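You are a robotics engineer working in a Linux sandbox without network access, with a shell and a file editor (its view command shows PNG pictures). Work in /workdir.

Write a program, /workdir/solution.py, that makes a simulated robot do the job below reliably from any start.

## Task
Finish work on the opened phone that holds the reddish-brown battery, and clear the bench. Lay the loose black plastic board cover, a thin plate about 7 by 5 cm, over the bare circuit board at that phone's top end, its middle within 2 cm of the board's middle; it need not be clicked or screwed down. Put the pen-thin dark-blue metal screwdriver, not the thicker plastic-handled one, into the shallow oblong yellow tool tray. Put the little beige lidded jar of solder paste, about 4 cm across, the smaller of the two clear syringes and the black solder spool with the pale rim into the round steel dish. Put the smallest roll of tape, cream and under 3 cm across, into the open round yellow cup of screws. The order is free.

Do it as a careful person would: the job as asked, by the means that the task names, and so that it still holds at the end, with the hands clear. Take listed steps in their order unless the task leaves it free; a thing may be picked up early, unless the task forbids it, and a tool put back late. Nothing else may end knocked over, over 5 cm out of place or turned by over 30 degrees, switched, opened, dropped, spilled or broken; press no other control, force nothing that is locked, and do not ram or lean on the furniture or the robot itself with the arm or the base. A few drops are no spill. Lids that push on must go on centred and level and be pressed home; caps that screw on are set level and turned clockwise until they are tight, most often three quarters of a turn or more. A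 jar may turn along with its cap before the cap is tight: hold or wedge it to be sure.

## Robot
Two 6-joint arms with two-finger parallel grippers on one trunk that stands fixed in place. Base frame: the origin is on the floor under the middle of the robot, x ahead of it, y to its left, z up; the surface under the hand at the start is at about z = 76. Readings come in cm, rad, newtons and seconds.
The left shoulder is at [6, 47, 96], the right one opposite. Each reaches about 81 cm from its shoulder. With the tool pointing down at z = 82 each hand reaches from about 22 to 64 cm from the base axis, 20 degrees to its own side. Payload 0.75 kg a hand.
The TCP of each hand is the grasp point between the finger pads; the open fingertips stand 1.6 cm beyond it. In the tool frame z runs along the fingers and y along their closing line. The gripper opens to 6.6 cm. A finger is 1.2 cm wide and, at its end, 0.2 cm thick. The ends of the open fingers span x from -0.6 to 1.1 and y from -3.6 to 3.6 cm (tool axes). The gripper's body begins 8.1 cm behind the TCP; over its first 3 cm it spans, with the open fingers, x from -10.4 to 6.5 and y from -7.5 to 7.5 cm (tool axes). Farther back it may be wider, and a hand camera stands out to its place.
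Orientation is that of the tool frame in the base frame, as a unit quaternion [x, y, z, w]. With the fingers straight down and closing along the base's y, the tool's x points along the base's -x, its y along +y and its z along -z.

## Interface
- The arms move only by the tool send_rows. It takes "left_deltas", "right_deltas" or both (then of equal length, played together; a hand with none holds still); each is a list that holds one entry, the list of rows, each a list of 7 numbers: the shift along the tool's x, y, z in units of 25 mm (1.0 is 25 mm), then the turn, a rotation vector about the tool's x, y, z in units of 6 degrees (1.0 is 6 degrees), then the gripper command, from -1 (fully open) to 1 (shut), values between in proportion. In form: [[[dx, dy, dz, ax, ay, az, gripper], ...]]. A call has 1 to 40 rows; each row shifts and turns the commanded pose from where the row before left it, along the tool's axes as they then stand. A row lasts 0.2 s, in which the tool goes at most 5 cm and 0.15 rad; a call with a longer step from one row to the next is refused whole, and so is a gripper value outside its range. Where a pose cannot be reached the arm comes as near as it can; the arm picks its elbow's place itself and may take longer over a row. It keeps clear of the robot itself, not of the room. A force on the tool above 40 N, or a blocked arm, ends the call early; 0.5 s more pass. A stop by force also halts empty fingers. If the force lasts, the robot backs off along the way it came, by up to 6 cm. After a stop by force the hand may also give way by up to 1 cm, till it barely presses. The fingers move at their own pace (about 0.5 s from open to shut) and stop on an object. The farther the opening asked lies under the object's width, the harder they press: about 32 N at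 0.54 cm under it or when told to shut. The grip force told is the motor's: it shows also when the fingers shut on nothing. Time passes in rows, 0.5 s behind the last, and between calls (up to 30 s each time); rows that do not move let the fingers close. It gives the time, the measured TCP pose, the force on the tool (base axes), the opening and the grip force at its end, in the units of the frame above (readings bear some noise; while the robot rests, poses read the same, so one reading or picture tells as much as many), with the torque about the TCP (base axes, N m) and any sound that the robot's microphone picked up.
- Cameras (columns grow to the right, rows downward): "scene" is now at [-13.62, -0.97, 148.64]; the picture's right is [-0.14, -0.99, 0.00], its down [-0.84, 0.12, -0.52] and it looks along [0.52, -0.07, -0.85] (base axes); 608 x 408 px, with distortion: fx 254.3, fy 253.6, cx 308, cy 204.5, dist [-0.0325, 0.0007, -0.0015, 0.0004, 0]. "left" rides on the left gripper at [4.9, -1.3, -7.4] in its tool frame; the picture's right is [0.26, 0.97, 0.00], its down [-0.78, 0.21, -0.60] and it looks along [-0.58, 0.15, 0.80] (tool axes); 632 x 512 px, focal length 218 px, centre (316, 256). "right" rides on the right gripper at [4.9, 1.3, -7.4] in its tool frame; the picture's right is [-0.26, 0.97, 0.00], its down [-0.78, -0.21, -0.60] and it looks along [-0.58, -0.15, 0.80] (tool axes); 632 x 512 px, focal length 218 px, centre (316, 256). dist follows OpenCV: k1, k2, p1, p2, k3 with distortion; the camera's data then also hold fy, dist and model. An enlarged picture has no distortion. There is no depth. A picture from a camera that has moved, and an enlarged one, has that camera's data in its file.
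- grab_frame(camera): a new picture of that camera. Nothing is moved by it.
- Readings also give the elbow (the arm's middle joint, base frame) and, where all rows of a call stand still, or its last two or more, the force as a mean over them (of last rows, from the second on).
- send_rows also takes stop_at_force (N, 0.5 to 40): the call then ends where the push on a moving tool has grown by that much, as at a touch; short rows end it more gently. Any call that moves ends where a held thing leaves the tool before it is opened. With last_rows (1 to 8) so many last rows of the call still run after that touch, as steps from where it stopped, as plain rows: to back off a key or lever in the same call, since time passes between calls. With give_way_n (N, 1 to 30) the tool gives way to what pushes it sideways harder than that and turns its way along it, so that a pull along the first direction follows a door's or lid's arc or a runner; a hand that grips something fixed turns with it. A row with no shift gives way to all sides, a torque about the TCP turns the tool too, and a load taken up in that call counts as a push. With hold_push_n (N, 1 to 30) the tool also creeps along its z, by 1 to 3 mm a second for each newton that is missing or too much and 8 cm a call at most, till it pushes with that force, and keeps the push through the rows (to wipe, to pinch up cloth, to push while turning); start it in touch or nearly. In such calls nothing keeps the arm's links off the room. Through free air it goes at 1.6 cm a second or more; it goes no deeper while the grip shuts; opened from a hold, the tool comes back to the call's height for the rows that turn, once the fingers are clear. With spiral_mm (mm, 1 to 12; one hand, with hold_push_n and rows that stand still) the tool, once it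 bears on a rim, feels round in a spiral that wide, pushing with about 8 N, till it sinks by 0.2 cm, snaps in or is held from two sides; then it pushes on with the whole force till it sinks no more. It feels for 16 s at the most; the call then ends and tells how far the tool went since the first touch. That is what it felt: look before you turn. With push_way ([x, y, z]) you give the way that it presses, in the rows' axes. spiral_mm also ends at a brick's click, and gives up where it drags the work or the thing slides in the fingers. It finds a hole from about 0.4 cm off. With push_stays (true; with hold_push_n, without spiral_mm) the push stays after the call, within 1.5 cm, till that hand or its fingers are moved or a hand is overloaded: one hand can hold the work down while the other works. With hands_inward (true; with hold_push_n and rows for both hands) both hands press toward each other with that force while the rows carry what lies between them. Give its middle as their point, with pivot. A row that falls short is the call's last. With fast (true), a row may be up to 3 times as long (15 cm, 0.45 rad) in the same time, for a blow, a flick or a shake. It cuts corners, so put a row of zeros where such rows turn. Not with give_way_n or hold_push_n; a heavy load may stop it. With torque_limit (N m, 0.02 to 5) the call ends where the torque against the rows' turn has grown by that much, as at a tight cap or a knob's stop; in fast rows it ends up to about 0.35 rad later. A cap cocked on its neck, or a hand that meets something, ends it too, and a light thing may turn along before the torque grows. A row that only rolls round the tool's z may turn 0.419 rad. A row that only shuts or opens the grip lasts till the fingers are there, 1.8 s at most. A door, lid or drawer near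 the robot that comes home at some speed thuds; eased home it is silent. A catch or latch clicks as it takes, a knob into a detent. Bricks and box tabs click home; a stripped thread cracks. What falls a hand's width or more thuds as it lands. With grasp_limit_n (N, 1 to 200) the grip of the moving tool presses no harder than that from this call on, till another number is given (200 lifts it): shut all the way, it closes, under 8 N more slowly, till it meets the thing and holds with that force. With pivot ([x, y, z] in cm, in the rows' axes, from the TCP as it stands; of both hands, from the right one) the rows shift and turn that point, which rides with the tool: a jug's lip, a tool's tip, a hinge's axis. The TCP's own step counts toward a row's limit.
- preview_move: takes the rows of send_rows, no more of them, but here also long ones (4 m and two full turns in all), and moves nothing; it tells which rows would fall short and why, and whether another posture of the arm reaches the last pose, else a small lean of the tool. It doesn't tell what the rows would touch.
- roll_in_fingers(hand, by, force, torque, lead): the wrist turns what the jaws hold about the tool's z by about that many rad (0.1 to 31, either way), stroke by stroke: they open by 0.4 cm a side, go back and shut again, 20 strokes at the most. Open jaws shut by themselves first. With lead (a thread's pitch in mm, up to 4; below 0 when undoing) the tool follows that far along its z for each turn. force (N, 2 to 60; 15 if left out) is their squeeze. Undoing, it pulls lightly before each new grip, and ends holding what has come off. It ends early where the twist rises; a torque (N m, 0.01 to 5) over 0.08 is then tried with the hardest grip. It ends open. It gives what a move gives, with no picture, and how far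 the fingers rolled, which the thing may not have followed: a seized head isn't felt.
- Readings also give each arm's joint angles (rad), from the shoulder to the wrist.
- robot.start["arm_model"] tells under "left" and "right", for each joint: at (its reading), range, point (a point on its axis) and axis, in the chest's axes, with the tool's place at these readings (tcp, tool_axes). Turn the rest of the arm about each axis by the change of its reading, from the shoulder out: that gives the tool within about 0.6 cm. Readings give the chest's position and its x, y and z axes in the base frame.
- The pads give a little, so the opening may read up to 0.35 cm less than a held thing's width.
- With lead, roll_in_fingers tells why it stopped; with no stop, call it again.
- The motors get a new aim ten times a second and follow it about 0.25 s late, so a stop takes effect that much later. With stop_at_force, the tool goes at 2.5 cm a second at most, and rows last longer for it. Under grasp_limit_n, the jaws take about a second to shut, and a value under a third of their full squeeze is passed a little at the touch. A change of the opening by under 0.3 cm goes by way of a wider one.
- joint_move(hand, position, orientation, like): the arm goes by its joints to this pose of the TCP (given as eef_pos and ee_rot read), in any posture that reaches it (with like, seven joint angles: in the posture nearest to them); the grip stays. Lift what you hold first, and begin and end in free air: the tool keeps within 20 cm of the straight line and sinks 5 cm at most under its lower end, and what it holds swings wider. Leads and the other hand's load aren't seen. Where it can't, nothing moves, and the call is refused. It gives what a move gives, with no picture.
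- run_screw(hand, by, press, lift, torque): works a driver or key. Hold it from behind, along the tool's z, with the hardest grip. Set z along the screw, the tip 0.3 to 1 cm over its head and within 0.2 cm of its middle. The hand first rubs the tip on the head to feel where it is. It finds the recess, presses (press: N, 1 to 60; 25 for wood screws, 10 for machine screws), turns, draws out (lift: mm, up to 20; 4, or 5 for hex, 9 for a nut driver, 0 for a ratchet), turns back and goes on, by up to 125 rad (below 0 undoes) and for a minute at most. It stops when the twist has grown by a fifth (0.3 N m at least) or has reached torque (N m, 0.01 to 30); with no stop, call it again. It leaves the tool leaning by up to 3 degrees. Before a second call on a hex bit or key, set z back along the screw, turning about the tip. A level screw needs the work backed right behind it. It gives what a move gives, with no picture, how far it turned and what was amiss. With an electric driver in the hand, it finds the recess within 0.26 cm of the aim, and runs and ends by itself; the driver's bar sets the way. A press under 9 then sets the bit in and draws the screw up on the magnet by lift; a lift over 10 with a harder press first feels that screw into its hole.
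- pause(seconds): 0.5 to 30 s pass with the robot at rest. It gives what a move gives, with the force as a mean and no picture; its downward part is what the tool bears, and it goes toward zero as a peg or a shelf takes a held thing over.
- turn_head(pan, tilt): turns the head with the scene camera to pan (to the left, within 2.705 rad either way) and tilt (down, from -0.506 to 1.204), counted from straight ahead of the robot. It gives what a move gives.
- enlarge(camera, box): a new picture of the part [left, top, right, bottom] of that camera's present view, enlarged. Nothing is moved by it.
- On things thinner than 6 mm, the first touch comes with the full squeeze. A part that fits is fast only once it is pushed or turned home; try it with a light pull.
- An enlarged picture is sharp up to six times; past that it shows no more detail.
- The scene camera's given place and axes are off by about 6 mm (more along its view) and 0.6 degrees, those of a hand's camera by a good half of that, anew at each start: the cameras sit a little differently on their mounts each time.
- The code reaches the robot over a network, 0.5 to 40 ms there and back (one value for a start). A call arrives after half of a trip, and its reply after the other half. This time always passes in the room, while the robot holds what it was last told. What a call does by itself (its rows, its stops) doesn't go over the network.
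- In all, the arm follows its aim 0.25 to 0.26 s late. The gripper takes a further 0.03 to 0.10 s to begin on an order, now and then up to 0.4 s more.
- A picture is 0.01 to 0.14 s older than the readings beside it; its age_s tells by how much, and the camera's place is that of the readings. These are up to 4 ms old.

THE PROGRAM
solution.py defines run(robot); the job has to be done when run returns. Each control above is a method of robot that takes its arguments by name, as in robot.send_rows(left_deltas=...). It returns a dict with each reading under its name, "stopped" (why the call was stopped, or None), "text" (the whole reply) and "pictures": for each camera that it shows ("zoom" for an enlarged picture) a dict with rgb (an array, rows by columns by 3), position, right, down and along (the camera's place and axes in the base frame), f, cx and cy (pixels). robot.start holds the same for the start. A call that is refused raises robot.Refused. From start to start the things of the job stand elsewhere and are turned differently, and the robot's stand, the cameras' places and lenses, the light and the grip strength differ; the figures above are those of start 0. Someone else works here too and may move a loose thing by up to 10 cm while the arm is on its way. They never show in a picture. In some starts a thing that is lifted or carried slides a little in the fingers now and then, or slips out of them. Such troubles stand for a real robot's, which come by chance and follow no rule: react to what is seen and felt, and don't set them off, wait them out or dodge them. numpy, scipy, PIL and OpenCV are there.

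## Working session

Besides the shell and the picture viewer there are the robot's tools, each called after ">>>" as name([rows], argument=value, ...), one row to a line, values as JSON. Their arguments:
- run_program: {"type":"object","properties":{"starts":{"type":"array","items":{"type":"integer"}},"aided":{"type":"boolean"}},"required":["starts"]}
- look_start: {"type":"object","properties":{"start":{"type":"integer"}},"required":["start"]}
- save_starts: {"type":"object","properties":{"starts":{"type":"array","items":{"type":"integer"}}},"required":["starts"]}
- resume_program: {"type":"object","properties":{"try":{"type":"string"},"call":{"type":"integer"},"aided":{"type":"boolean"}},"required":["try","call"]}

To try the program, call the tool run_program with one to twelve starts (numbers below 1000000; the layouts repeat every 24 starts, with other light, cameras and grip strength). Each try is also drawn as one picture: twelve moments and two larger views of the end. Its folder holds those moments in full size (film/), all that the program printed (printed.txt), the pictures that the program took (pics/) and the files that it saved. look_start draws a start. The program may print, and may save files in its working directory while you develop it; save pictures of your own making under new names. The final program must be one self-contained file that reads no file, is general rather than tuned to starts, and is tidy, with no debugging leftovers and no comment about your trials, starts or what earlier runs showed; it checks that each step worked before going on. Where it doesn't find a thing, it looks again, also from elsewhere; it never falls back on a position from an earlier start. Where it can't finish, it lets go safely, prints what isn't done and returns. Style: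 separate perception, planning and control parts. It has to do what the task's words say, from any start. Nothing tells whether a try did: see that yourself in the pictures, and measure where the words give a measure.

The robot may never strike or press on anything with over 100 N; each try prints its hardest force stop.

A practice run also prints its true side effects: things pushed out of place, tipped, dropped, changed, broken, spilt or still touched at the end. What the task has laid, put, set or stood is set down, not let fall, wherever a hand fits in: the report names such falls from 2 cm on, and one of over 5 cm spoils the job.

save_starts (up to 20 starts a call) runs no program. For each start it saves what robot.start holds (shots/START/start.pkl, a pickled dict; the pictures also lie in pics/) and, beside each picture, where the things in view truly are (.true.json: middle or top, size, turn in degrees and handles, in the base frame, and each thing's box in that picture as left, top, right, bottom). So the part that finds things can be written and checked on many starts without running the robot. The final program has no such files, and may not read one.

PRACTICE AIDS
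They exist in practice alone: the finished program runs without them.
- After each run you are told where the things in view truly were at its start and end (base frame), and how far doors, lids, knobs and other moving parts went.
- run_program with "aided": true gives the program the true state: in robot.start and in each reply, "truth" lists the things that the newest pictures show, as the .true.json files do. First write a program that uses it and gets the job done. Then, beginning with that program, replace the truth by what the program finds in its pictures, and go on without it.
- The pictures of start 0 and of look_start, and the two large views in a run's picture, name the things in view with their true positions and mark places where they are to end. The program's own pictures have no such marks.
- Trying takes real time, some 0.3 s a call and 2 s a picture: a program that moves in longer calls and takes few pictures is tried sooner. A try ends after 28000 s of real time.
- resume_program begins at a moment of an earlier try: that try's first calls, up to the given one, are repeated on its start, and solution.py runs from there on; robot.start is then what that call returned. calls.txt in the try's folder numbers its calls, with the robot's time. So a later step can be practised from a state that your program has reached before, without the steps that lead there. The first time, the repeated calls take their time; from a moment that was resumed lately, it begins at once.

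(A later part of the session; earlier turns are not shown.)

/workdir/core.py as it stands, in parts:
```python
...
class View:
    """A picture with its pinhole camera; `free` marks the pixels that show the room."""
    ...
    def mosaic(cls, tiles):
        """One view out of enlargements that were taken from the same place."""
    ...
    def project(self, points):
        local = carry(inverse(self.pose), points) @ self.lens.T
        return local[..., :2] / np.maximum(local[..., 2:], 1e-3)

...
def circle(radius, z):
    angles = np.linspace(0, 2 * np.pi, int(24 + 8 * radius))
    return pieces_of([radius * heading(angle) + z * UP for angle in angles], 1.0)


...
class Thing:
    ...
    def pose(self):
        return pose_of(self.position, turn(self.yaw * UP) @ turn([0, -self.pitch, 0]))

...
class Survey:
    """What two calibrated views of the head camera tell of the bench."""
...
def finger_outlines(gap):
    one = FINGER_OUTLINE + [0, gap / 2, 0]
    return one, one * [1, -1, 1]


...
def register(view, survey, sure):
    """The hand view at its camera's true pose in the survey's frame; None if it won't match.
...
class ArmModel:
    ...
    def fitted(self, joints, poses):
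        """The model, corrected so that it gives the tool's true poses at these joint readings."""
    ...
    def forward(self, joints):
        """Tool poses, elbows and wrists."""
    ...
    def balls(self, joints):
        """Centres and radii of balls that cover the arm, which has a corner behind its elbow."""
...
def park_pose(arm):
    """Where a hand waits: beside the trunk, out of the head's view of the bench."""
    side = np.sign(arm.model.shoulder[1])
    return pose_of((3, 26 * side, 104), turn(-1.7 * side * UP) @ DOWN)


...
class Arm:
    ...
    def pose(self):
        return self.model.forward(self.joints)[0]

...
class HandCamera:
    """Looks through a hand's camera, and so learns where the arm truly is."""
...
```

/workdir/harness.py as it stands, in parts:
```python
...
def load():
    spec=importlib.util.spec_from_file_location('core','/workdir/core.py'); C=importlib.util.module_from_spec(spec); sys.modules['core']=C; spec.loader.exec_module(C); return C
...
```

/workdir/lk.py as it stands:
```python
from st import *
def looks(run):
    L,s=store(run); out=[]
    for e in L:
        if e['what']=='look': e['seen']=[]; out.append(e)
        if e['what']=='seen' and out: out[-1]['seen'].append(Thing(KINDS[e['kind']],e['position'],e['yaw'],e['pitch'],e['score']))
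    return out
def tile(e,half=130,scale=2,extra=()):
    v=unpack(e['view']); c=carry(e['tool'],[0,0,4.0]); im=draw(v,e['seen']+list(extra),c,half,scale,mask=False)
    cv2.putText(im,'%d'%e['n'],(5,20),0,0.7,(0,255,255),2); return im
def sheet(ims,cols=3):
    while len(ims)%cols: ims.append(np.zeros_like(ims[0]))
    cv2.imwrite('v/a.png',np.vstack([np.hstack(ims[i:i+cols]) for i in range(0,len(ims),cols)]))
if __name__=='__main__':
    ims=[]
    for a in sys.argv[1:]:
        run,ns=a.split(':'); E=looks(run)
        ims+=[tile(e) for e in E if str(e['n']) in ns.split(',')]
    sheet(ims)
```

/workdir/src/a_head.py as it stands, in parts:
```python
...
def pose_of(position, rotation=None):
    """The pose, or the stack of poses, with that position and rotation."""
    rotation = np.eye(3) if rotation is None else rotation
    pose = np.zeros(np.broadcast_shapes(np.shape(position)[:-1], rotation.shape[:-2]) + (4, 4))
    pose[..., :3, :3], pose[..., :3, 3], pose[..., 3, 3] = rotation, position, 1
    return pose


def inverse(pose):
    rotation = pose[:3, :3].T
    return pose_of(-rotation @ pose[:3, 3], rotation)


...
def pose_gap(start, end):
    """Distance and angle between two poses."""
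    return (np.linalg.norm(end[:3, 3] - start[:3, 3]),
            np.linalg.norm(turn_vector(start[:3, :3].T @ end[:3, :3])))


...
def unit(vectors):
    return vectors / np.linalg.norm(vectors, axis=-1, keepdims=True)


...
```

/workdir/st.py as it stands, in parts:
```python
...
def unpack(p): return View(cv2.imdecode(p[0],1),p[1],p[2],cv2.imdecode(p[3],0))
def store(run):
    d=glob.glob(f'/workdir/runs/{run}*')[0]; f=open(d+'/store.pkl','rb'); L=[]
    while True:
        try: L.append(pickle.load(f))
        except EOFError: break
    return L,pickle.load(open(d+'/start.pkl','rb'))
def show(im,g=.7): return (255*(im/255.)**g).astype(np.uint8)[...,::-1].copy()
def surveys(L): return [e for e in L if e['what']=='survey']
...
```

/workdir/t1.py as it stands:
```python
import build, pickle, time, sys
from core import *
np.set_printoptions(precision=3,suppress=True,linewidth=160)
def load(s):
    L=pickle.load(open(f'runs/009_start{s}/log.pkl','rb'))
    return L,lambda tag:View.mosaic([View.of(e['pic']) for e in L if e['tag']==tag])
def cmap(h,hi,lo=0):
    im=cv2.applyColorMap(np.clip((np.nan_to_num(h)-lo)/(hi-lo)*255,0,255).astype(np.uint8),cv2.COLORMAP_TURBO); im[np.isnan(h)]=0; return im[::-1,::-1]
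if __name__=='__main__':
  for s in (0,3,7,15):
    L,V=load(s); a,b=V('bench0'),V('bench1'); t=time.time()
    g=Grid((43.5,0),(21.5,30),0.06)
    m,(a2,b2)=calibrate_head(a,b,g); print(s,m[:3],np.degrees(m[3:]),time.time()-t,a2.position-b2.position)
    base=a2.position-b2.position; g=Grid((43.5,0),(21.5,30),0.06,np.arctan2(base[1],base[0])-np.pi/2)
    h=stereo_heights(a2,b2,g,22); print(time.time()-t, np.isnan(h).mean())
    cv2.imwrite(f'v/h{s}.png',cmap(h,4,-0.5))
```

```bash
cd /workdir && cat > t25.py <<'E'
from st import *
from lk import looks
import json
class Rb: pass
def fixes(run,hand):
    L,s=store(run); d=glob.glob(f'runs/{run}*')[0]; rb=Rb(); rb.start=s; arm=Arm(rb,hand); cam=HandCamera(rb,arm)
    P=[e for e in L if e['what']=='room'][0]['points'].astype(float)
    S=surveys(L); SV={}
    E=[e for e in looks(run) if e['hand']==hand]; F=sorted(glob.glob(d+f'/pics/*_{hand}.json'))[1:]; out=[]
    for e,f in zip(E,F):
        c=json.load(open(f)); given=pose_of(c['position'],Rotation.from_matrix(np.column_stack([c[k] for k in ('right','down','along')])).as_matrix())
        q=arm.nominal.inverse(given@inverse(cam.given_mount))[0]
        if e['survey'] not in SV: SV={e['survey']:Survey(*[unpack(v) for v in S[e['survey']-1]['views']])}
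        v=replace(unpack(e['view']),free=cv2.imdecode(e['free'],0)); r=register(v,SV[e['survey']],False)
        if r is not None: out.append((e['n'],q,r.pose@inverse(cam.mount)))
    return arm,P,out
if __name__=='__main__':
  for run in sys.argv[2:]:
    try: arm,P,out=pickle.load(open(f'v/fix_{run}_{sys.argv[1]}.pkl','rb'))
    except FileNotFoundError:
        arm,P,out=fixes(run,sys.argv[1]); arm.robot=None; pickle.dump((arm,P,out),open(f'v/fix_{run}_{sys.argv[1]}.pkl','wb'))
    N,Q,T=map(np.array,zip(*out)); edge=P[(P[:,0]>22)&(P[:,0]<25.5)&(np.abs(P[:,1]-39)<2)&(P[:,2]>110)]; print('edge',np.percentile(edge,[3,50,97],axis=0).round(1).tolist())
    m=arm.nominal
    for i in range(len(N)):
        pred=pose_gap(m.forward(Q[i])[0],T[i]); a=max(0,i-11); m=arm.nominal.fitted(Q[a:i+1],T[a:i+1]); res=pose_gap(m.forward(Q[i])[0],T[i])
        _,el,wr=m.forward(Q[i]); ax=unit(np.cross(UP,wr-m.shoulder)); fw=np.cross(ax,UP); rel=np.array([23.6,37.8,0])-el
        print(N[i],'pred %.2f %.1f res %.2f %.1f'%(pred[0],np.degrees(pred[1]),res[0],np.degrees(res[1])),(arm.nominal.at-m.at).round(2),(m.shoulder-arm.nominal.shoulder).round(1),'edge from elbow: ahead %.1f side %.1f'%(rel@fw,rel@ax))
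E
python3 t25.py left 013_start2
```

```text
edge [[23.5, 37.8, 111.4], [24.0, 38.6, 125.8], [25.3, 40.7, 137.0]]
37 pred 1.13 4.9 res 0.00 0.0 [ 0.03  0.01 -0.01 -0.08 -0.03  0.03] [-0.2 -0.1 -0.2] edge from elbow: ahead -6.9 side 11.7
39 pred 0.07 0.1 res 0.01 0.0 [ 0.04  0.01 -0.01 -0.08 -0.03  0.03] [-0.1 -0.2 -0.1] edge from elbow: ahead -5.6 side 11.6
55 pred 0.22 0.8 res 0.05 0.2 [ 0.04  0.02  0.01 -0.08 -0.04  0.03] [-0.  -0.3  0.4] edge from elbow: ahead -6.9 side 11.5
57 pred 0.07 0.2 res 0.03 0.1 [ 0.03  0.02 -0.   -0.08 -0.03  0.03] [-0.1 -0.2  0.3] edge from elbow: ahead -8.2 side 11.5
62 pred 0.05 0.1 res 0.02 0.1 [ 0.04  0.01 -0.   -0.08 -0.03  0.03] [-0.1 -0.2  0.1] edge from elbow: ahead -6.6 side 11.6
78 pred 0.17 0.8 res 0.04 0.2 [ 0.04  0.    0.01 -0.08 -0.04  0.04] [ 0.3 -0.3  0. ] edge from elbow: ahead -7.5 side 10.9
80 pred 0.09 0.2 res 0.02 0.1 [ 0.04  0.   -0.   -0.08 -0.03  0.04] [ 0.1 -0.1 -0.4] edge from elbow: ahead -8.0 side 11.0
82 pred 0.07 0.1 res 0.03 0.1 [ 0.04  0.01 -0.   -0.08 -0.04  0.03] [ 0.  -0.1 -0.1] edge from elbow: ahead -6.5 side 11.0
98 pred 0.21 0.7 res 0.07 0.2 [ 0.03  0.01 -0.   -0.08 -0.03  0.03] [-0.1 -0.3 -0.1] edge from elbow: ahead -6.4 side 10.9
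100 pred 0.07 0.2 res 0.03 0.1 [ 0.03  0.02 -0.   -0.08 -0.03  0.03] [-0.1 -0.2  0.3] edge from elbow: ahead -7.6 side 10.5
104 pred 0.21 0.5 res 0.04 0.2 [ 0.03  0.01 -0.01 -0.08 -0.02  0.03] [-0.5 -0.2 -0.3] edge from elbow: ahead -6.6 side 6.9
109 pred 0.05 0.2 res 0.03 0.1 [ 0.03  0.01 -0.01 -0.09 -0.02  0.03] [-0.5 -0.2 -0.5] edge from elbow: ahead -6.5 side 6.9
154 pred 0.10 0.6 res 0.02 0.2 [ 0.03  0.01 -0.   -0.08 -0.03  0.02] [-0.5 -0.4 -0.1] edge from elbow: ahead -5.6 side 11.5
156 pred 0.04 0.2 res 0.02 0.1 [ 0.03  0.01 -0.01 -0.08 -0.02  0.02] [-0.4 -0.3 -0.1] edge from elbow: ahead -6.9 side 11.4
160 pred 0.21 0.5 res 0.05 0.2 [ 0.02  0.01  0.   -0.08 -0.03  0.02] [-0.6 -0.6  0. ] edge from elbow: ahead -1.2 side 7.2
169 pred 0.06 0.3 res 0.01 0.1 [ 0.02  0.01  0.   -0.08 -0.03  0.02] [-0.5 -0.6  0. ] edge from elbow: ahead -5.5 side 11.4
185 pred 0.06 0.1 res 0.02 0.1 [ 0.02  0.01  0.   -0.08 -0.03  0.02] [-0.5 -0.6  0. ] edge from elbow: ahead -6.1 side 11.8
187 pred 0.04 0.1 res 0.01 0.1 [ 0.02  0.01 -0.   -0.08 -0.03  0.02] [-0.5 -0.5 -0. ] edge from elbow: ahead -7.6 side 11.8
194 pred 0.15 0.4 res 0.06 0.3 [ 0.02  0.01  0.01 -0.08 -0.04  0.02] [-0.5 -0.7  0.1] edge from elbow: ahead -1.2 side 7.1
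203 pred 0.07 0.2 res 0.01 0.1 [ 0.02  0.01  0.01 -0.08 -0.03  0.02] [-0.5 -0.6  0. ] edge from elbow: ahead -6.2 side 11.5
235 pred 0.05 0.1 res 0.02 0.0 [ 0.02  0.01  0.   -0.08 -0.03  0.02] [-0.5 -0.5  0.1] edge from elbow: ahead -6.9 side 12.0
237 pred 0.05 0.0 res 0.02 0.0 [ 0.02  0.01 -0.   -0.08 -0.03  0.02] [-0.5 -0.5  0. ] edge from elbow: ahead -8.2 side 12.0
241 pred 0.13 0.4 res 0.05 0.2 [ 0.02  0.01  0.01 -0.08 -0.04  0.03] [-0.5 -0.7  0.2] edge from elbow: ahead -1.2 side 7.1
250 pred 0.07 0.2 res 0.02 0.0 [ 0.02  0.01  0.01 -0.08 -0.03  0.02] [-0.4 -0.6 -0. ] edge from elbow: ahead -6.5 side 11.4
266 pred 0.05 0.2 res 0.02 0.1 [ 0.02  0.01  0.   -0.08 -0.03  0.02] [-0.5 -0.6 -0. ] edge from elbow: ahead -4.5 side 10.0
268 pred 0.03 0.1 res 0.01 0.1 [ 0.02  0.01  0.   -0.08 -0.03  0.02] [-0.5 -0.6 -0. ] edge from elbow: ahead -5.9 side 10.0
275 pred 0.08 0.4 res 0.03 0.2 [ 0.02  0.01  0.01 -0.08 -0.04  0.03] [-0.5 -0.6  0.2] edge from elbow: ahead 0.7 side 6.0
282 pred 0.04 0.3 res 0.02 0.2 [ 0.02  0.01  0.   -0.08 -0.04  0.02] [-0.6 -0.6  0.2] edge from elbow: ahead 2.9 side 5.8
353 pred 0.10 0.5 res 0.02 0.2 [ 0.02  0.01 -0.   -0.08 -0.04  0.02] [-0.8 -0.6  0.1] edge from elbow: ahead 3.5 side 7.8
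355 pred 0.08 0.2 res 0.04 0.1 [ 0.02  0.02 -0.   -0.08 -0.04  0.02] [-0.8 -0.6  0.1] edge from elbow: ahead 1.6 side 8.0
362 pred 0.14 0.3 res 0.01 0.2 [ 0.02  0.01 -0.01 -0.08 -0.03  0.02] [-0.7 -0.5  0.1] edge from elbow: ahead -9.6 side 11.7
367 pred 0.03 0.2 res 0.01 0.1 [ 0.02  0.01 -0.01 -0.08 -0.03  0.02] [-0.7 -0.5  0.1] edge from elbow: ahead -9.7 side 11.8
```

```bash
cd /workdir && ls runs/013_start2/pics | sed -n 7,40p | tr '\n' ' '; cat > t26.py <<'E'
from st import *
import json
class Rb: pass
run='013_start2'; L,s=store(run); d=f'runs/{run}'; rb=Rb(); rb.start=s; arm=Arm(rb,'left')
def V(name):
    c=json.load(open(f'{d}/pics/{name}.json')); c['rgb']=cv2.imread(f'{d}/pics/{name}.png')[...,::-1]; return View.of(c)
import re
Z=sorted(glob.glob(d+'/pics/*_zoom.png'))[:4]
v=View.mosaic([V(z.split('/')[-1][:-4]) for z in Z])
q=arm.nominal.inverse(park_pose(arm)[None])[0]; _,el,wr=arm.nominal.forward(q); el,wr=el[0],wr[0]; ax=unit(np.cross(UP,wr-arm.nominal.shoulder))
im=show(v.rgb,0.5)
for k in range(-8,9):
    p=tuple(np.rint(v.project(el+k*ax)).astype(int)); cv2.circle(im,p,2,(0,255,0),-1); 
    if k%2==0: cv2.putText(im,str(k),p,0,0.5,(0,255,255),1)
C,R=arm.nominal.balls(q)
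for c,r in zip(C[0],R): cv2.circle(im,tuple(np.rint(v.project(c)).astype(int)),int(r*v.lens[0,0]/np.linalg.norm(c-v.position)),(255,0,0))
cv2.imwrite('v/a.png',im); print(im.shape,q,el)
E
python3 t26.py
```

```text
008_scene.json 008_scene.png 009_zoom.json 009_zoom.png 010_zoom.json 010_zoom.png 011_zoom.json 011_zoom.png 012_zoom.json 012_zoom.png 014_scene.json 014_scene.png 015_zoom.json 015_zoom.png 016_zoom.json 016_zoom.png 017_zoom.json 017_zoom.png 018_zoom.json 018_zoom.png 020_scene.json 020_scene.png 021_zoom.json 021_zoom.png 022_zoom.json 022_zoom.png 023_zoom.json 023_zoom.png 024_zoom.json 024_zoom.png 026_scene.json 026_scene.png 027_zoom.json 027_zoom.png (803, 1197, 3) [[ 1.713 -0.486  2.102 -0.     1.527  0.012]] [  7.254  55.654 125.306]
```

View /workdir/v/a.png

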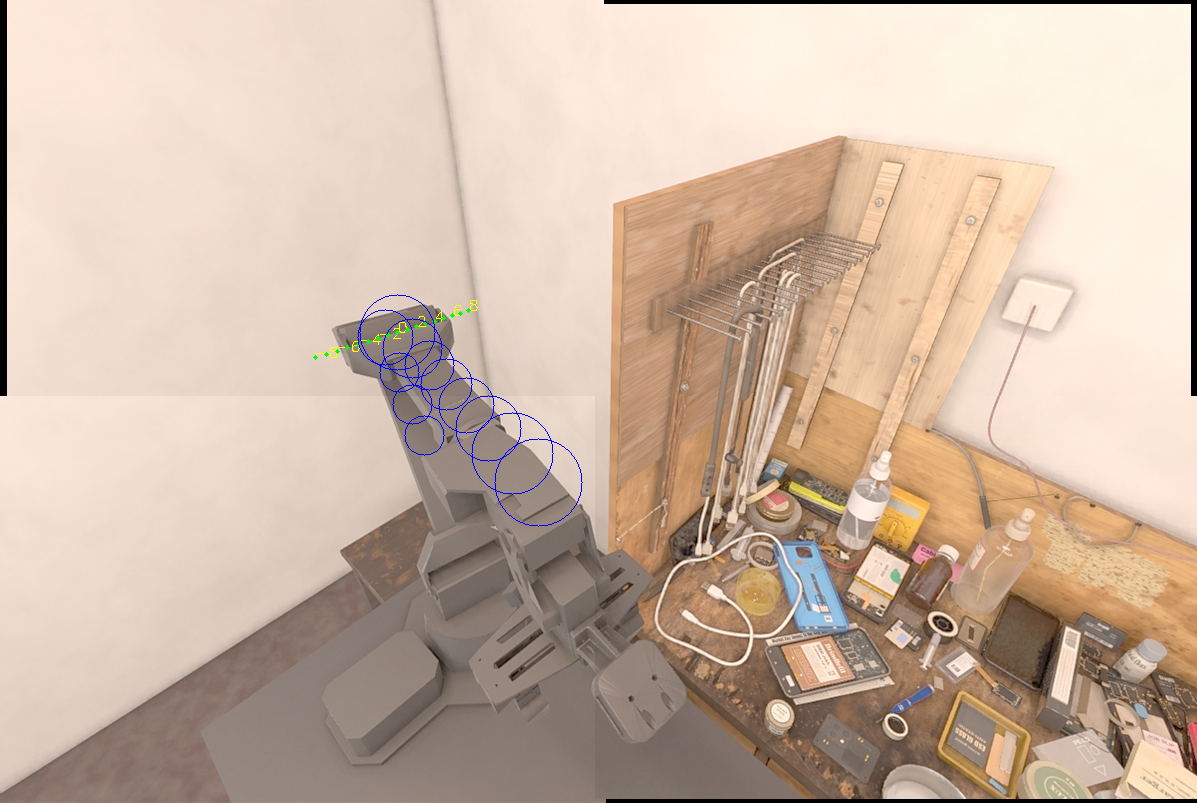

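```bash
cd /workdir && python3 t25.py left 013_start0 013_start1 | awk '$1=="edge" || $NF<8.5'; grep -hE "move left \[4[01]\.[0-9]+ 2[34]" runs/013_start[012]/log.txt | cut -c1-170; grep -h "^\[21[89]" runs/013_start2/calls.txt; sed -n 216,221p runs/013_start2/calls.txt
```

```text
edge [[23.4, 37.8, 111.6], [23.9, 38.8, 127.3], [25.3, 40.7, 137.9]]
104 pred 0.07 0.2 res 0.01 0.1 [-0.03 -0.02  0.02  0.1  -0.03  0.03] [-0.1  0.2 -0.2] edge from elbow: ahead -8.0 side 8.0
111 pred 0.01 0.1 res 0.01 0.0 [-0.03 -0.01  0.02  0.1  -0.03  0.03] [-0.1  0.3 -0.2] edge from elbow: ahead -8.0 side 7.9
166 pred 0.08 0.2 res 0.00 0.1 [-0.03 -0.01  0.01  0.1  -0.02  0.03] [-0.2  0.2 -0.2] edge from elbow: ahead 1.0 side 6.8
171 pred 0.03 0.1 res 0.01 0.1 [-0.03 -0.01  0.01  0.1  -0.02  0.03] [-0.2  0.2 -0.2] edge from elbow: ahead 1.5 side 6.9
273 pred 0.10 0.2 res 0.02 0.1 [-0.04 -0.01  0.01  0.1  -0.02  0.03] [-0.4  0.2 -0.3] edge from elbow: ahead 3.8 side 7.9
275 pred 0.05 0.1 res 0.02 0.1 [-0.04 -0.01  0.01  0.1  -0.02  0.03] [-0.4  0.2 -0.3] edge from elbow: ahead 1.8 side 7.9
edge [[23.2, 37.8, 111.2], [23.8, 38.5, 124.8], [25.3, 40.5, 136.0]]
62 pred 0.31 0.6 res 0.08 0.2 [ 0.    0.03 -0.02  0.03 -0.04  0.05] [-0.   1.1 -0. ] edge from elbow: ahead -6.9 side 5.9
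67 pred 0.07 0.2 res 0.04 0.1 [-0.    0.03 -0.03  0.03 -0.04  0.05] [-0.3  1.   0. ] edge from elbow: ahead -6.2 side 6.1
118 pred 0.81 0.6 res 0.24 0.2 [-0.02  0.04 -0.06  0.03 -0.01  0.02] [-1.4  0.9 -0.6] edge from elbow: ahead 0.1 side 7.0
122 pred 0.30 0.2 res 0.15 0.2 [-0.02  0.03 -0.06  0.04 -0.01  0.02] [-1.  1. -1.] edge from elbow: ahead 2.5 side 6.7
147 pred 0.68 0.5 res 0.23 0.2 [-0.03  0.03 -0.05  0.03 -0.02  0.02] [-1.3  0.7 -0.6] edge from elbow: ahead 0.4 side 7.0
151 pred 0.25 0.2 res 0.13 0.2 [-0.02  0.01 -0.03  0.03 -0.02  0.02] [-0.7  0.7 -0.9] edge from elbow: ahead 2.8 side 6.7
177 pred 0.99 0.7 res 0.20 0.5 [-0.03 -0.   -0.03  0.04 -0.02  0.01] [-1.6  0.4 -1.9] edge from elbow: ahead 2.4 side 7.1
[165 338]   move left [41.52 23.95 83.6 ] tilt 32.8->36 xh -143.9 off [ 0.05 -0.01 -0.18] [-0.1  0.2 -0.2] F [9.6, -11.2, -8.7] gap 2.6
[167 339]   move left [41.52 23.95 83.6 ] tilt 32.8->36 xh -143.9 off [-0.03  0.05 -0.14] [-0.   0.3  0.1] F [6.3, -5.5, -8.4] gap 2.6
[168 341]   move left [41.52 23.95 79.92] tilt 32.8->36 xh -143.9 off [-0.02 -0.08 -0.08] [0.1 0.  0.2] F [0.4, -1.4, 5.2] gap 2.6
[170 345]   move left [41.42 23.84 84.74] tilt 32.6->36 xh -144.0 off [-0.09  0.   -0.12] [ 0.1  0.2 -0.3] F [-0.8, 1.5, -8.9] gap 3.23
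[117 236]   move left [41.53 23.87 83.11] tilt 33.0->48 xh -131.8 off [ 0.03 -0.09  0.05] [-0.2 -0.1  0.1] F [9.0, -11.7, -6.1] gap 0.01
[121 241]   move left [41.56 23.77 88.18] tilt 32.9->48 xh -131.3 off [0.08 0.03 0.  ] [ 0.1 -0.1 -0.2] F [-1.0, 1.2, -8.8] gap 3.23
[146 297]   move left [41.58 23.93 83.21] tilt 33.3->47 xh -132.3 off [ 0.06 -0.08  0.07] [-0.2  0.  -0.1] F [6.5, -8.5, -7.7] gap 0.03
[150 302]   move left [41.31 24.01 88.05] tilt 32.4->47 xh -131.5 off [-0.05 -0.01  0.05] [-0.2  0.  -0.1] F [-1.5, 1.9, -8.0] gap 3.2
[159 328]   move left [41.15 23.45 83.13] tilt 27.3->60 xh 59.7 off [-0.63 -0.87 -0.2 ] [ 0.1  0.2 -1.5] F [-15.0, 5.6, 1.4] gap 2.62
[161 331]   move left [41.15 23.45 83.13] tilt 27.3->60 xh 59.7 off [-0.6  -0.9  -0.15] [-0.   0.1 -1.4] F [3.5, -12.9, -7.9] gap 2.62
[162 332]   move left [41.15 23.45 83.13] tilt 27.3->60 xh 59.7 off [-0.58 -0.89 -0.09] [-0.   0.1 -1.4] F [1.0, -11.3, -9.9] gap 2.62
[163 333]   move left [41.15 23.45 83.13] tilt 27.3->60 xh 59.7 off [-0.61 -0.83 -0.16] [ 0.1  0.1 -1.3] F [8.2, -19.6, -7.2] gap 2.62
[193 414]   move left [41.08 23.38 82.96] tilt 26.8->59 xh 60.3 off [-0.5  -0.96  0.02] [-0.1  0.2 -1.7] F [3.9, -13.8, -8.2] gap 2.59
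[195 416]   move left [41.08 23.38 82.96] tilt 26.8->59 xh 60.3 off [-0.46 -0.87  0.05] [-0.1 -0.1 -1.4] F [7.3, -18.4, -5.4] gap 2.59
[196 418]   move left [41.08 23.38 82.96] tilt 26.8->59 xh 60.3 off [-0.48 -0.83  0.05] [-0.2 -0.2 -1.1] F [1.8, -11.3, -1.4] gap 2.59
[197 419]   move left [41.08 23.38 82.96] tilt 26.8->59 xh 60.3 off [-0.51 -0.8   0.03] [-0.1 -0.  -1.2] F [-13.6, 1.7, 3.3] gap 2.59
[240 530]   move left [41.17 23.55 83.17] tilt 27.2->60 xh 60.9 off [-0.68 -0.81 -0.29] [ 0.2  0.4 -1.8] F [8.4, -19.8, -9.5] gap 2.6
[242 532]   move left [41.17 23.55 83.17] tilt 27.2->60 xh 60.9 off [-0.66 -0.83 -0.11] [ 0.1  0.4 -1.5] F [-6.6, -6.3, -8.8] gap 2.6
[243 534]   move left [41.17 23.55 83.17] tilt 27.2->60 xh 60.9 off [-0.57 -0.81 -0.08] [-0.   0.1 -1.3] F [3.0, -12.8, -7.2] gap 2.6
[244 535]   move left [41.17 23.55 83.17] tilt 27.2->60 xh 60.9 off [-0.57 -0.82 -0.1 ] [-0.   0.1 -1.2] F [-3.6, -9.2, -8.8] gap 2.6
216 449.4 s enlarge
217 472.6 s send_rows
218 477.6 s send_rows
219 478.5 s joint_move
220 483.6 s send_rows
221 485.4 s turn_head
```

```bash
cd /workdir && sed -n '/ATTEMPT small tape roll 5/,/ATTEMPT small syringe/p' runs/013_start2/log.txt | grep -E "PLAN|move|grip" | cut -c1-190; cat > t27.py <<'E'
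from st import *
class Rb: pass
ims=[]
for a in sys.argv[1:]:
    run,hand=a.split(':'); L,s=store(run); rb=Rb(); rb.start=s; arm=Arm(rb,hand); cam=HandCamera(rb,arm)
    v=View.of(s['pictures'][hand]).at(cam.mount); im=cv2.resize(show(v.rgb,.5)[200:440,110:520],None,fx=1.8,fy=1.8)
    for o in finger_outlines(arm.gap): cv2.polylines(im,[np.rint((v.project(o)+.5-[110,200])*1.8-.5).astype(np.int32)],False,(0,255,0))
    print(a,(cam.mount[:3,3]-cam.given_mount[:3,3]).round(2),arm.gap); ims.append(im)
cv2.imwrite('v/a.png',np.vstack([np.hstack(ims[i:i+2]) for i in range(0,len(ims),2)]))
E
python3 t27.py 013_start1:left 013_start1:right 013_start2:left 013_start0:left
```

```text
[263 563] PLAN small tape roll left costs 0.47 1.49 pick [37.61  3.07 77.81] tilt 20.0->-36 xh -36.0 put [41.05 23.28 79.81] tilt 20.0->48 xh 48.0 [0.3 0.3 2. ] 5.5s
[264 593]   grip left (4.16,) -> 4.22 0.1 [  3.67  26.32 104.37] tilt 0.5->-73 xh 84.5 F [-1.0, 7.6, -7.9]
[265 598]   move left [37.61  3.07 82.81] tilt 20.0->-35 xh -36.0 off [ 0.44  0.43 -0.03] [ 0.  -0.2  0.7] F [2.7, -3.6, 6.6] gap 4.22
[267 601]   move left [37.63  3.05 79.31] tilt 20.0->-36 xh -36.0 off [ 0.38  0.39 -0.03] [ 0.2 -0.   0.7] F [2.1, -1.6, 5.2] gap 4.22
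[269 603]   move left [37.63  3.05 79.31] tilt 20.0->-36 xh -36.0 off [ 0.26  0.28 -0.04] [0.1 0.1 0.3] F [-6.0, 9.1, 4.3] gap 4.22
[270 604]   move left [37.63  3.05 79.31] tilt 20.0->-36 xh -36.0 off [ 0.27  0.25 -0.03] [0.  0.1 0.3] F [1.2, -0.5, -0.7] gap 4.22
[271 605]   move left [37.63  3.05 79.31] tilt 20.0->-36 xh -36.0 off [0.15 0.15 0.01] [0.2 0.2 0.1] F [-2.9, 4.0, -0.3] gap 4.22
[272 607]   move left [37.63  3.05 77.81] tilt 20.0->-36 xh -36.0 off [ 0.07  0.22 -0.1 ] [ 0.2  0.1 -0. ] F [1.7, -0.7, 5.7] gap 4.22
[273 608]   grip left (0, 10) -> 2.71 0.0 [37.71  3.29 77.68] tilt 19.8->-35 xh -35.9 F [1.5, -2.6, -0.9]
[274 616]   move left [41.   23.23 82.99] tilt 19.8->48 xh 48.1 off [-0.17 -0.33  0.05] [ 0.   0.  -0.6] F [10.4, -12.6, -5.5] gap 2.6
[276 618]   move left [41.   23.23 82.99] tilt 19.8->48 xh 48.1 off [-0.21 -0.27 -0.11] [-0.2 -0.1 -0.5] F [0.1, -5.7, -1.8] gap 2.6
[277 619]   move left [41.   23.23 82.99] tilt 19.8->48 xh 48.1 off [-0.22 -0.18  0.01] [ 0.2 -0.  -0.3] F [-8.2, 1.3, -2.2] gap 2.6
[278 620]   move left [41.   23.23 82.99] tilt 19.8->48 xh 48.1 off [-0.14 -0.33 -0.02] [ 0.   0.  -0.6] F [-7.0, -1.5, -1.0] gap 2.6
[279 622]   move left [41.   23.23 79.78] tilt 19.8->48 xh 48.1 off [ 0.46 -0.53  2.01] [-1.9 -2.2 -0.2] F [-12.5, 6.6, 20.5] gap 2.6
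[280 623]   grip left (3.21,) -> 3.21 0.0 [41.47 22.63 81.84] tilt 20.2->40 xh 48.9 F [0.2, -4.1, -1.3]
[281 625]   move left [41.47 22.63 86.84] tilt 20.2->40 xh 48.9 off [ 0.1   0.33 -0.13] [-0.1  0.2  0.7] F [-1.5, 1.3, -10.4] gap 3.21
[283 631]   move left [  3.  26. 104.] tilt 0.0->-97 xh 82.6 off [0.19 0.02 0.24] [-0.7 -0.2  0.6] F [1.0, -10.9, 5.1] gap 3.21
013_start1:left [ 0.08  0.43 -0.75] 6.59
013_start1:right [ 0.3   0.1  -0.69] 6.6
013_start2:left [-0.15  0.31  0.  ] 6.61
013_start0:left [-0.09  0.09  0.09] 6.58
```

View /workdir/v/a.png

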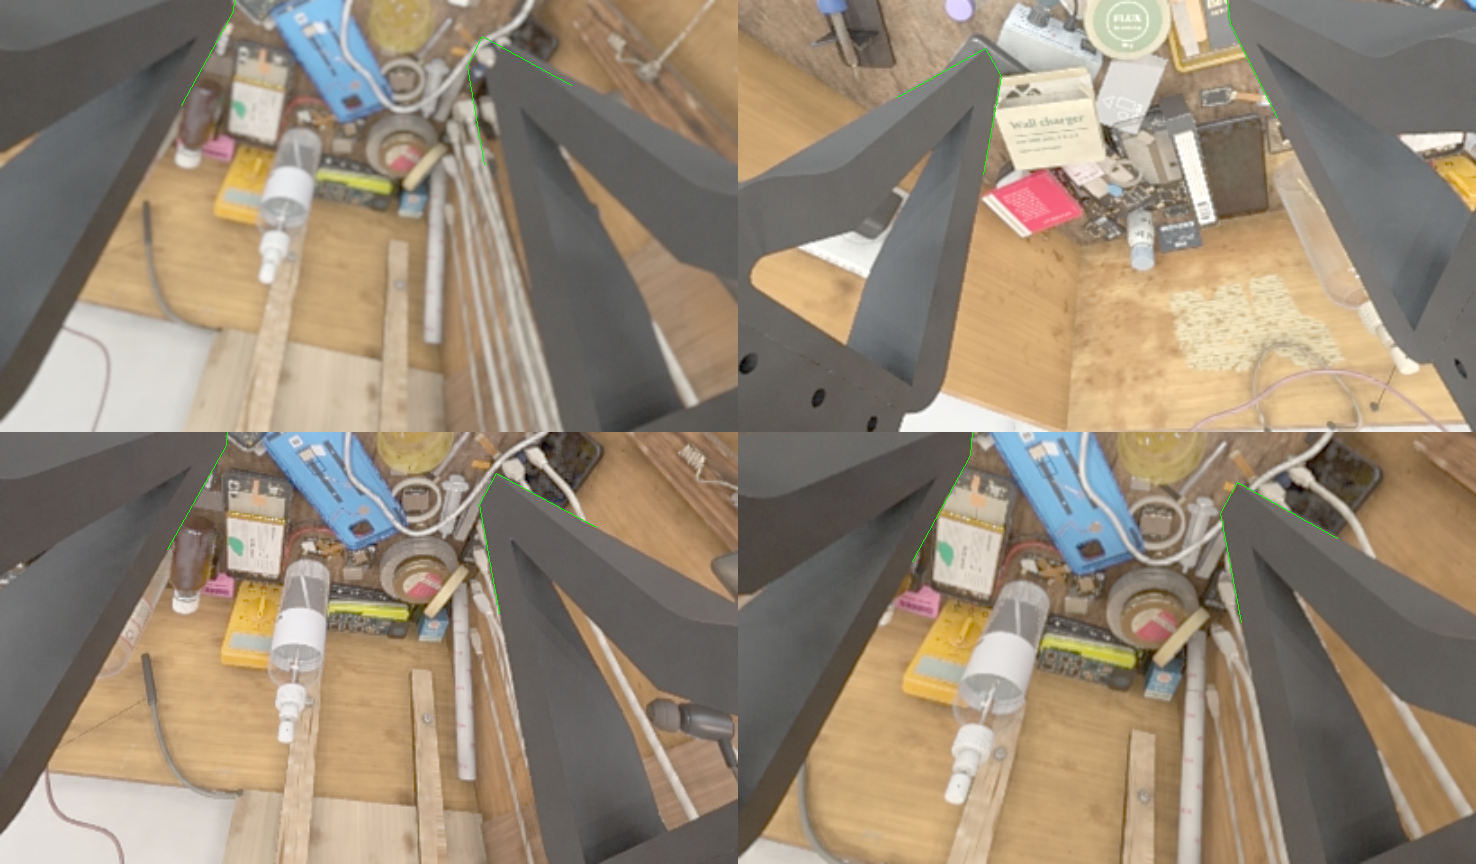

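```bash
cd /workdir && sed -n '/ATTEMPT small syringe 1/,$p' runs/013_start0/log.txt | grep -E "PLAN|move|grip|dish|confirm" | grep -v " 104.\] \|, 104\| 26\.[0-9]* 10[34]" | cut -c1-170 | sed 's/ pitch 0.0//g; s/| from.*\[(/[(/'
```

```text
[184 356] PLAN small syringe right costs 0.53 0.55 pick [49.58 -0.11 78.48] tilt 26.5->51 xh 1.5 put [27.66 -3.94 77.87] tilt 0.0->0 xh -4.8 [0.   2.1  0.65] 4.5s
[185 384]   grip right (2.45,) -> 2.44 0.0 [  3.04 -26.39 104.23] tilt 1.0->91 xh -82.3 F [-0.6, -5.4, -1.6]
[186 390]   move right [49.58 -0.11 83.48] tilt 26.5->51 xh 1.5 off [-0.2  -0.25 -0.32] [-0.6  0.7  0.1] F [-18.0, -18.5, 2.5] gap 2.44
[187 390]   confirm small syringe [50.16  0.25 77.43] yaw 2.4 pitch 17.8 sc 0.65 [(187, [50.8, 0.3, 77
[188 393]   move right [49.69 -0.18 79.98] tilt 26.5->52 xh 2.4 off [0.18 0.09 0.2 ] [ 0.2 -0.1 -0.1] F [-0.9, 0.6, 5.0] gap 2.44
[189 393]   confirm small syringe [50.13  0.29 77.43] yaw 2.0 pitch 17.8 sc 0.60 [(189, [50.8, 0.3, 77
[190 394]   move right [49.69 -0.18 79.98] tilt 26.5->52 xh 2.4 off [-0.03 -0.   -0.23] [ 0.1 -0.  -0. ] F [21.8, 21.1, -6.7] gap 2.44
[191 395]   move right [49.69 -0.18 79.98] tilt 26.5->52 xh 2.4 off [-0.1  -0.07 -0.26] [-0.1  0.2 -0. ] F [0.6, 1.4, -7.6] gap 2.44
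[192 396]   move right [49.69 -0.18 79.98] tilt 26.5->52 xh 2.4 off [-0.1  -0.01 -0.16] [-0.   0.2  0.1] F [2.1, 3.2, -9.6] gap 2.44
[193 398]   move right [49.69 -0.18 78.48] tilt 26.5->52 xh 2.4 off [0.16 0.14 0.62] [ 0.6 -0.6  0.1] F [2.7, 3.5, 4.9] gap 2.44
[194 399]   move right [49.69 -0.18 78.48] tilt 26.5->52 xh 2.4 off [0.06 0.05 0.42] [ 0.2 -0.3  0.2] F [-14.6, -12.7, 2.9] gap 2.44
[195 400]   grip right (0, 12) -> 0.31 1.9 [49.81 -0.09 79.03] tilt 27.1->52 xh 2.7 F [0.5, -1.1, 0.6]
[196 401]   grip right (2.45,) -> 2.47 0.2 [49.79 -0.1  79.12] tilt 27.0->52 xh 2.8 F [-4.4, -4.3, -3.5]
[197 403]   move right [49.79 -0.1  84.12] tilt 27.0->52 xh 2.8 off [ 0.01 -0.08 -0.41] [-0.4  0.1  0. ] F [-1.8, -3.0, -8.1] gap 2.47
[211 414]   found steel dish [27.8  -6.06 76.  ] yaw 0.0 sc 0.73 [0.73]
[211 414] PLAN small syringe right costs 0.56 0.66 pick [50.33  0.27 78.69] tilt 26.5->54 xh -175.8 put [29.79 -6.44 77.87] tilt 0.0->0 xh -111.2 [ 1.8  -0.9   0.65] 4.5s
[212 439]   grip right (2.45,) -> 2.47 0.0 [  3.04 -26.36 104.27] tilt 0.9->103 xh -82.4 F [-1.1, -2.0, -5.2]
[213 445]   move right [50.33  0.27 83.69] tilt 26.5->54 xh -175.8 off [0.17 0.07 0.51] [ 0.4 -0.2 -0.5] F [4.5, 4.8, 5.6] gap 2.47
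[214 445]   confirm small syringe [50.21  0.62 77.43] yaw 3.7 pitch 17.8 sc 0.61 [(214, [50.9, 0.7, 77
[215 448]   move right [50.41  0.22 80.19] tilt 26.5->53 xh -176.3 off [0.04 0.09 0.19] [ 0.4 -0.1  0. ] F [1.2, 2.2, 6.0] gap 2.47
[216 448]   confirm small syringe [50.14  0.62 77.43] yaw 4.2 pitch 17.8 sc 0.68 [(216, [50.9, 0.7, 77
[217 449]   move right [50.41  0.22 80.19] tilt 26.5->53 xh -176.3 off [0.04 0.07 0.14] [0.3 0.  0.2] F [3.7, 4.0, 4.3] gap 2.47
[218 450]   move right [50.41  0.22 80.19] tilt 26.5->53 xh -176.3 off [-0.03 -0.07 -0.17] [-0.2  0.1 -0. ] F [-10.7, -13.6, 3.0] gap 2.47
[219 451]   move right [50.41  0.22 80.19] tilt 26.5->53 xh -176.3 off [0.05 0.1  0.16] [ 0.  0. -0.] F [-8.4, -7.8, -5.8] gap 2.47
[220 453]   move right [50.41  0.22 78.69] tilt 26.5->53 xh -176.3 off [0.06 0.15 0.27] [ 0.3 -0.1  0. ] F [6.4, 5.4, 4.9] gap 2.47
[221 454]   move right [50.41  0.22 78.69] tilt 26.5->53 xh -176.3 off [0.08 0.03 0.04] [-0.1 -0.2  0.1] F [-7.8, -9.0, 3.7] gap 2.47
[222 455]   grip right (0, 12) -> 0.83 10.9 [50.6   0.34 78.96] tilt 26.8->53 xh -176.1 F [6.2, 7.0, -0.5]
[223 462]   move right [29.89 -6.19 83.3 ] tilt 0.4->75 xh -111.0 off [ 0.06  0.01 -0.03] [ 0.1 -0.2 -0.1] F [6.8, 10.3, -6.4] gap 0.82
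[224 462]   confirm steel dish [27.78 -6.02 76.  ] yaw 0.0 sc 0.75 [(224, [27.8, -6.1, 77.8], -1
[225 465]   move right [29.89 -6.19 78.12] tilt 0.4->75 xh -111.0 off [0.13 0.18 0.33] [ 0.5 -0.3  0. ] F [4.5, 6.2, 9.1] gap 0.83
[226 466]   grip right (1.5,) -> 1.54 0.1 [30.01 -5.99 78.43] tilt 1.0->60 xh -110.9 F [3.6, 5.1, -1.6]
[227 468]   move right [30.01 -5.99 83.43] tilt 1.0->60 xh -110.9 off [-0.06 -0.11 -0.21] [-0.2  0.1  0. ] F [-1.4, -3.2, -9.8] gap 1.54
[241 478]   found steel dish [27.83 -6.06 76.  ] yaw 0.0 sc 0.73 [0.73]
[241 478] PLAN solder spool right costs 0.97 1.17 pick [54.95  0.27 79.05] tilt 33.0->48 xh -132.0 put [27.89 -4.14 79.2 ] tilt 33.0->108 xh -72.0 [0.   2.1  0.15] 1.9s
[242 501]   grip right (5.55,) -> 5.54 0.2 [  3.1  -26.3  104.15] tilt 0.9->91 xh -82.8 F [-0.8, -7.0, -6.9]
[243 507]   move right [54.95  0.27 84.05] tilt 33.0->48 xh -132.0 off [-0.03  0.12  0.28] [ 0.1 -0.1 -0. ] F [0.1, 1.7, 4.4] gap 5.54
[244 507]   confirm solder spool [55.09  0.27 76.  ] yaw 0.0 sc 0.87 [(244, [54.8, 0.9, 77.5],
[245 510]   move right [54.96  0.13 80.55] tilt 33.0->48 xh -132.0 off [0.03 0.01 0.09] [ 0.2 -0.  -0. ] F [2.9, 4.2, 4.9] gap 5.54
[246 510]   confirm solder spool [55.04  0.27 76.  ] yaw 0.0 sc 0.85 [(246, [54.8, 0.9, 77.5],
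[247 512]   move right [54.96  0.13 79.05] tilt 33.0->48 xh -132.0 off [0.08 0.09 0.27] [ 0.4 -0.3 -0. ] F [0.3, 0.1, 5.7] gap 5.54
[248 513]   move right [54.96  0.13 79.05] tilt 33.0->48 xh -132.0 off [ 0.05 -0.07  0.  ] [-0.  -0.3 -0. ] F [8.0, 7.4, 2.9] gap 5.54
[249 514]   grip right (0, 15) -> 4.03 11.9 [55.03  0.13 79.03] tilt 33.4->47 xh -132.0 F [18.1, 16.2, -0.5]
[250 520]   move right [27.87 -4.1  83.83] tilt 33.4->107 xh -72.0 off [ 0.06  0.14 -0.22] [-0.2 -0.   0.2] F [8.3, 12.5, -8.1] gap 4.0
[251 520]   confirm steel dish [27.83 -6.02 76.  ] yaw 0.0 sc 0.65 [(251, [27.8, -6.1, 77.8], -1
[252 522]   move right [27.87 -4.1  83.83] tilt 33.4->107 xh -72.0 off [ 0.17  0.06 -0.15] [-0.1 -0.   0. ] F [10.2, 13.5, -7.6] gap 4.0
[253 523]   move right [27.87 -4.1  83.83] tilt 33.4->107 xh -72.0 off [ 0.04  0.11 -0.11] [-0.1 -0.   0. ] F [11.8, 12.8, -7.5] gap 4.0
[254 525]   move right [27.87 -4.1  79.28] tilt 33.4->107 xh -72.0 off [0.03 0.07 0.17] [ 0.5 -0.1 -0. ] F [2.3, 2.0, 8.3] gap 4.0
[255 526]   grip right (4.6,) -> 4.6 0.1 [27.93 -3.99 79.45] tilt 34.0->106 xh -71.9 F [0.3, 0.8, -1.0]
[256 528]   move right [27.93 -3.99 84.45] tilt 34.0->106 xh -71.9 off [-0.05 -0.12 -0.27] [-0.4  0.1 -0.1] F [-2.5, -2.8, -10.7] gap 4.6
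[270 538]   found steel dish [27.9  -5.62 76.  ] yaw 0.0 sc 0.64 [0.64, 0.08, 0.19, 0.12, 0.12]
[270 538] PLAN solder paste jar left costs 0.17 0.64 pick [26.47 12.05 79.41] tilt 20.0->-119 xh 60.0 put [26.1  -7.42 79.56] tilt 20.0->-131 xh 48.0 [-1.8  -1.8   0.15] 
[272 571]   move left [26.47 12.05 84.41] tilt 20.0->-119 xh 60.0 off [-0.07  0.05 -0.14] [ 0.1  0.  -0.3] F [1.6, -1.2, 6.7] gap 4.91
[273 571]   confirm solder paste jar [26.49 12.11 76.  ] yaw 0.0 sc 0.71 [(273, [26.5, 12.
[274 573]   move left [26.49 12.1  80.91] tilt 20.0->-119 xh 60.0 off [ 0.11 -0.03  0.  ] [ 0.1 -0.1 -0.1] F [0.8, -2.0, 7.0] gap 4.91
[275 573]   confirm solder paste jar [26.53 12.11 76.  ] yaw 0.0 sc 0.68 [(275, [26.5, 12.
[276 575]   move left [26.49 12.1  79.41] tilt 20.0->-119 xh 60.0 off [ 0.1   0.06 -0.  ] [ 0.2 -0.3  0.3] F [2.9, -1.5, 6.1] gap 4.91
[277 576]   grip left (0, 15) -> 3.42 12.2 [26.6  12.09 79.4 ] tilt 19.8->-118 xh 60.0 F [-3.3, 4.1, -0.2]
[278 582]   move left [26.12 -7.38 84.2 ] tilt 19.8->-130 xh 48.0 off [-0.04  0.01  0.06] [-0.  -0.3 -0. ] F [-10.1, 24.6, -0.2] gap 3.43
[279 582]   confirm steel dish [27.97 -5.64 76.  ] yaw 0.0 sc 0.66 [(279, [27.9, -5.7, 77.8], -1
[280 585]   move left [26.12 -7.38 79.65] tilt 19.8->-130 xh 48.0 off [ 0.1  -0.06  0.19] [-0.  -0.2 -0.2] F [0.7, -2.0, 5.9] gap 3.43
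[281 586]   grip left (3.95,) -> 3.91 0.1 [26.22 -7.4  79.83] tilt 19.6->-131 xh 47.7 F [-6.8, 13.9, -1.1]
[282 588]   move left [26.22 -7.4  84.83] tilt 19.6->-131 xh 47.7 off [ 0.02 -0.02 -0.33] [ 0.4  0.2 -0.3] F [-1.3, 1.5, -9.0] gap 3.91
[296 598]   found steel dish [27.89 -5.64 76.  ] yaw 0.0 sc 0.57 [0.57, 0.08, 0.12, 0.18, 0.13]
```

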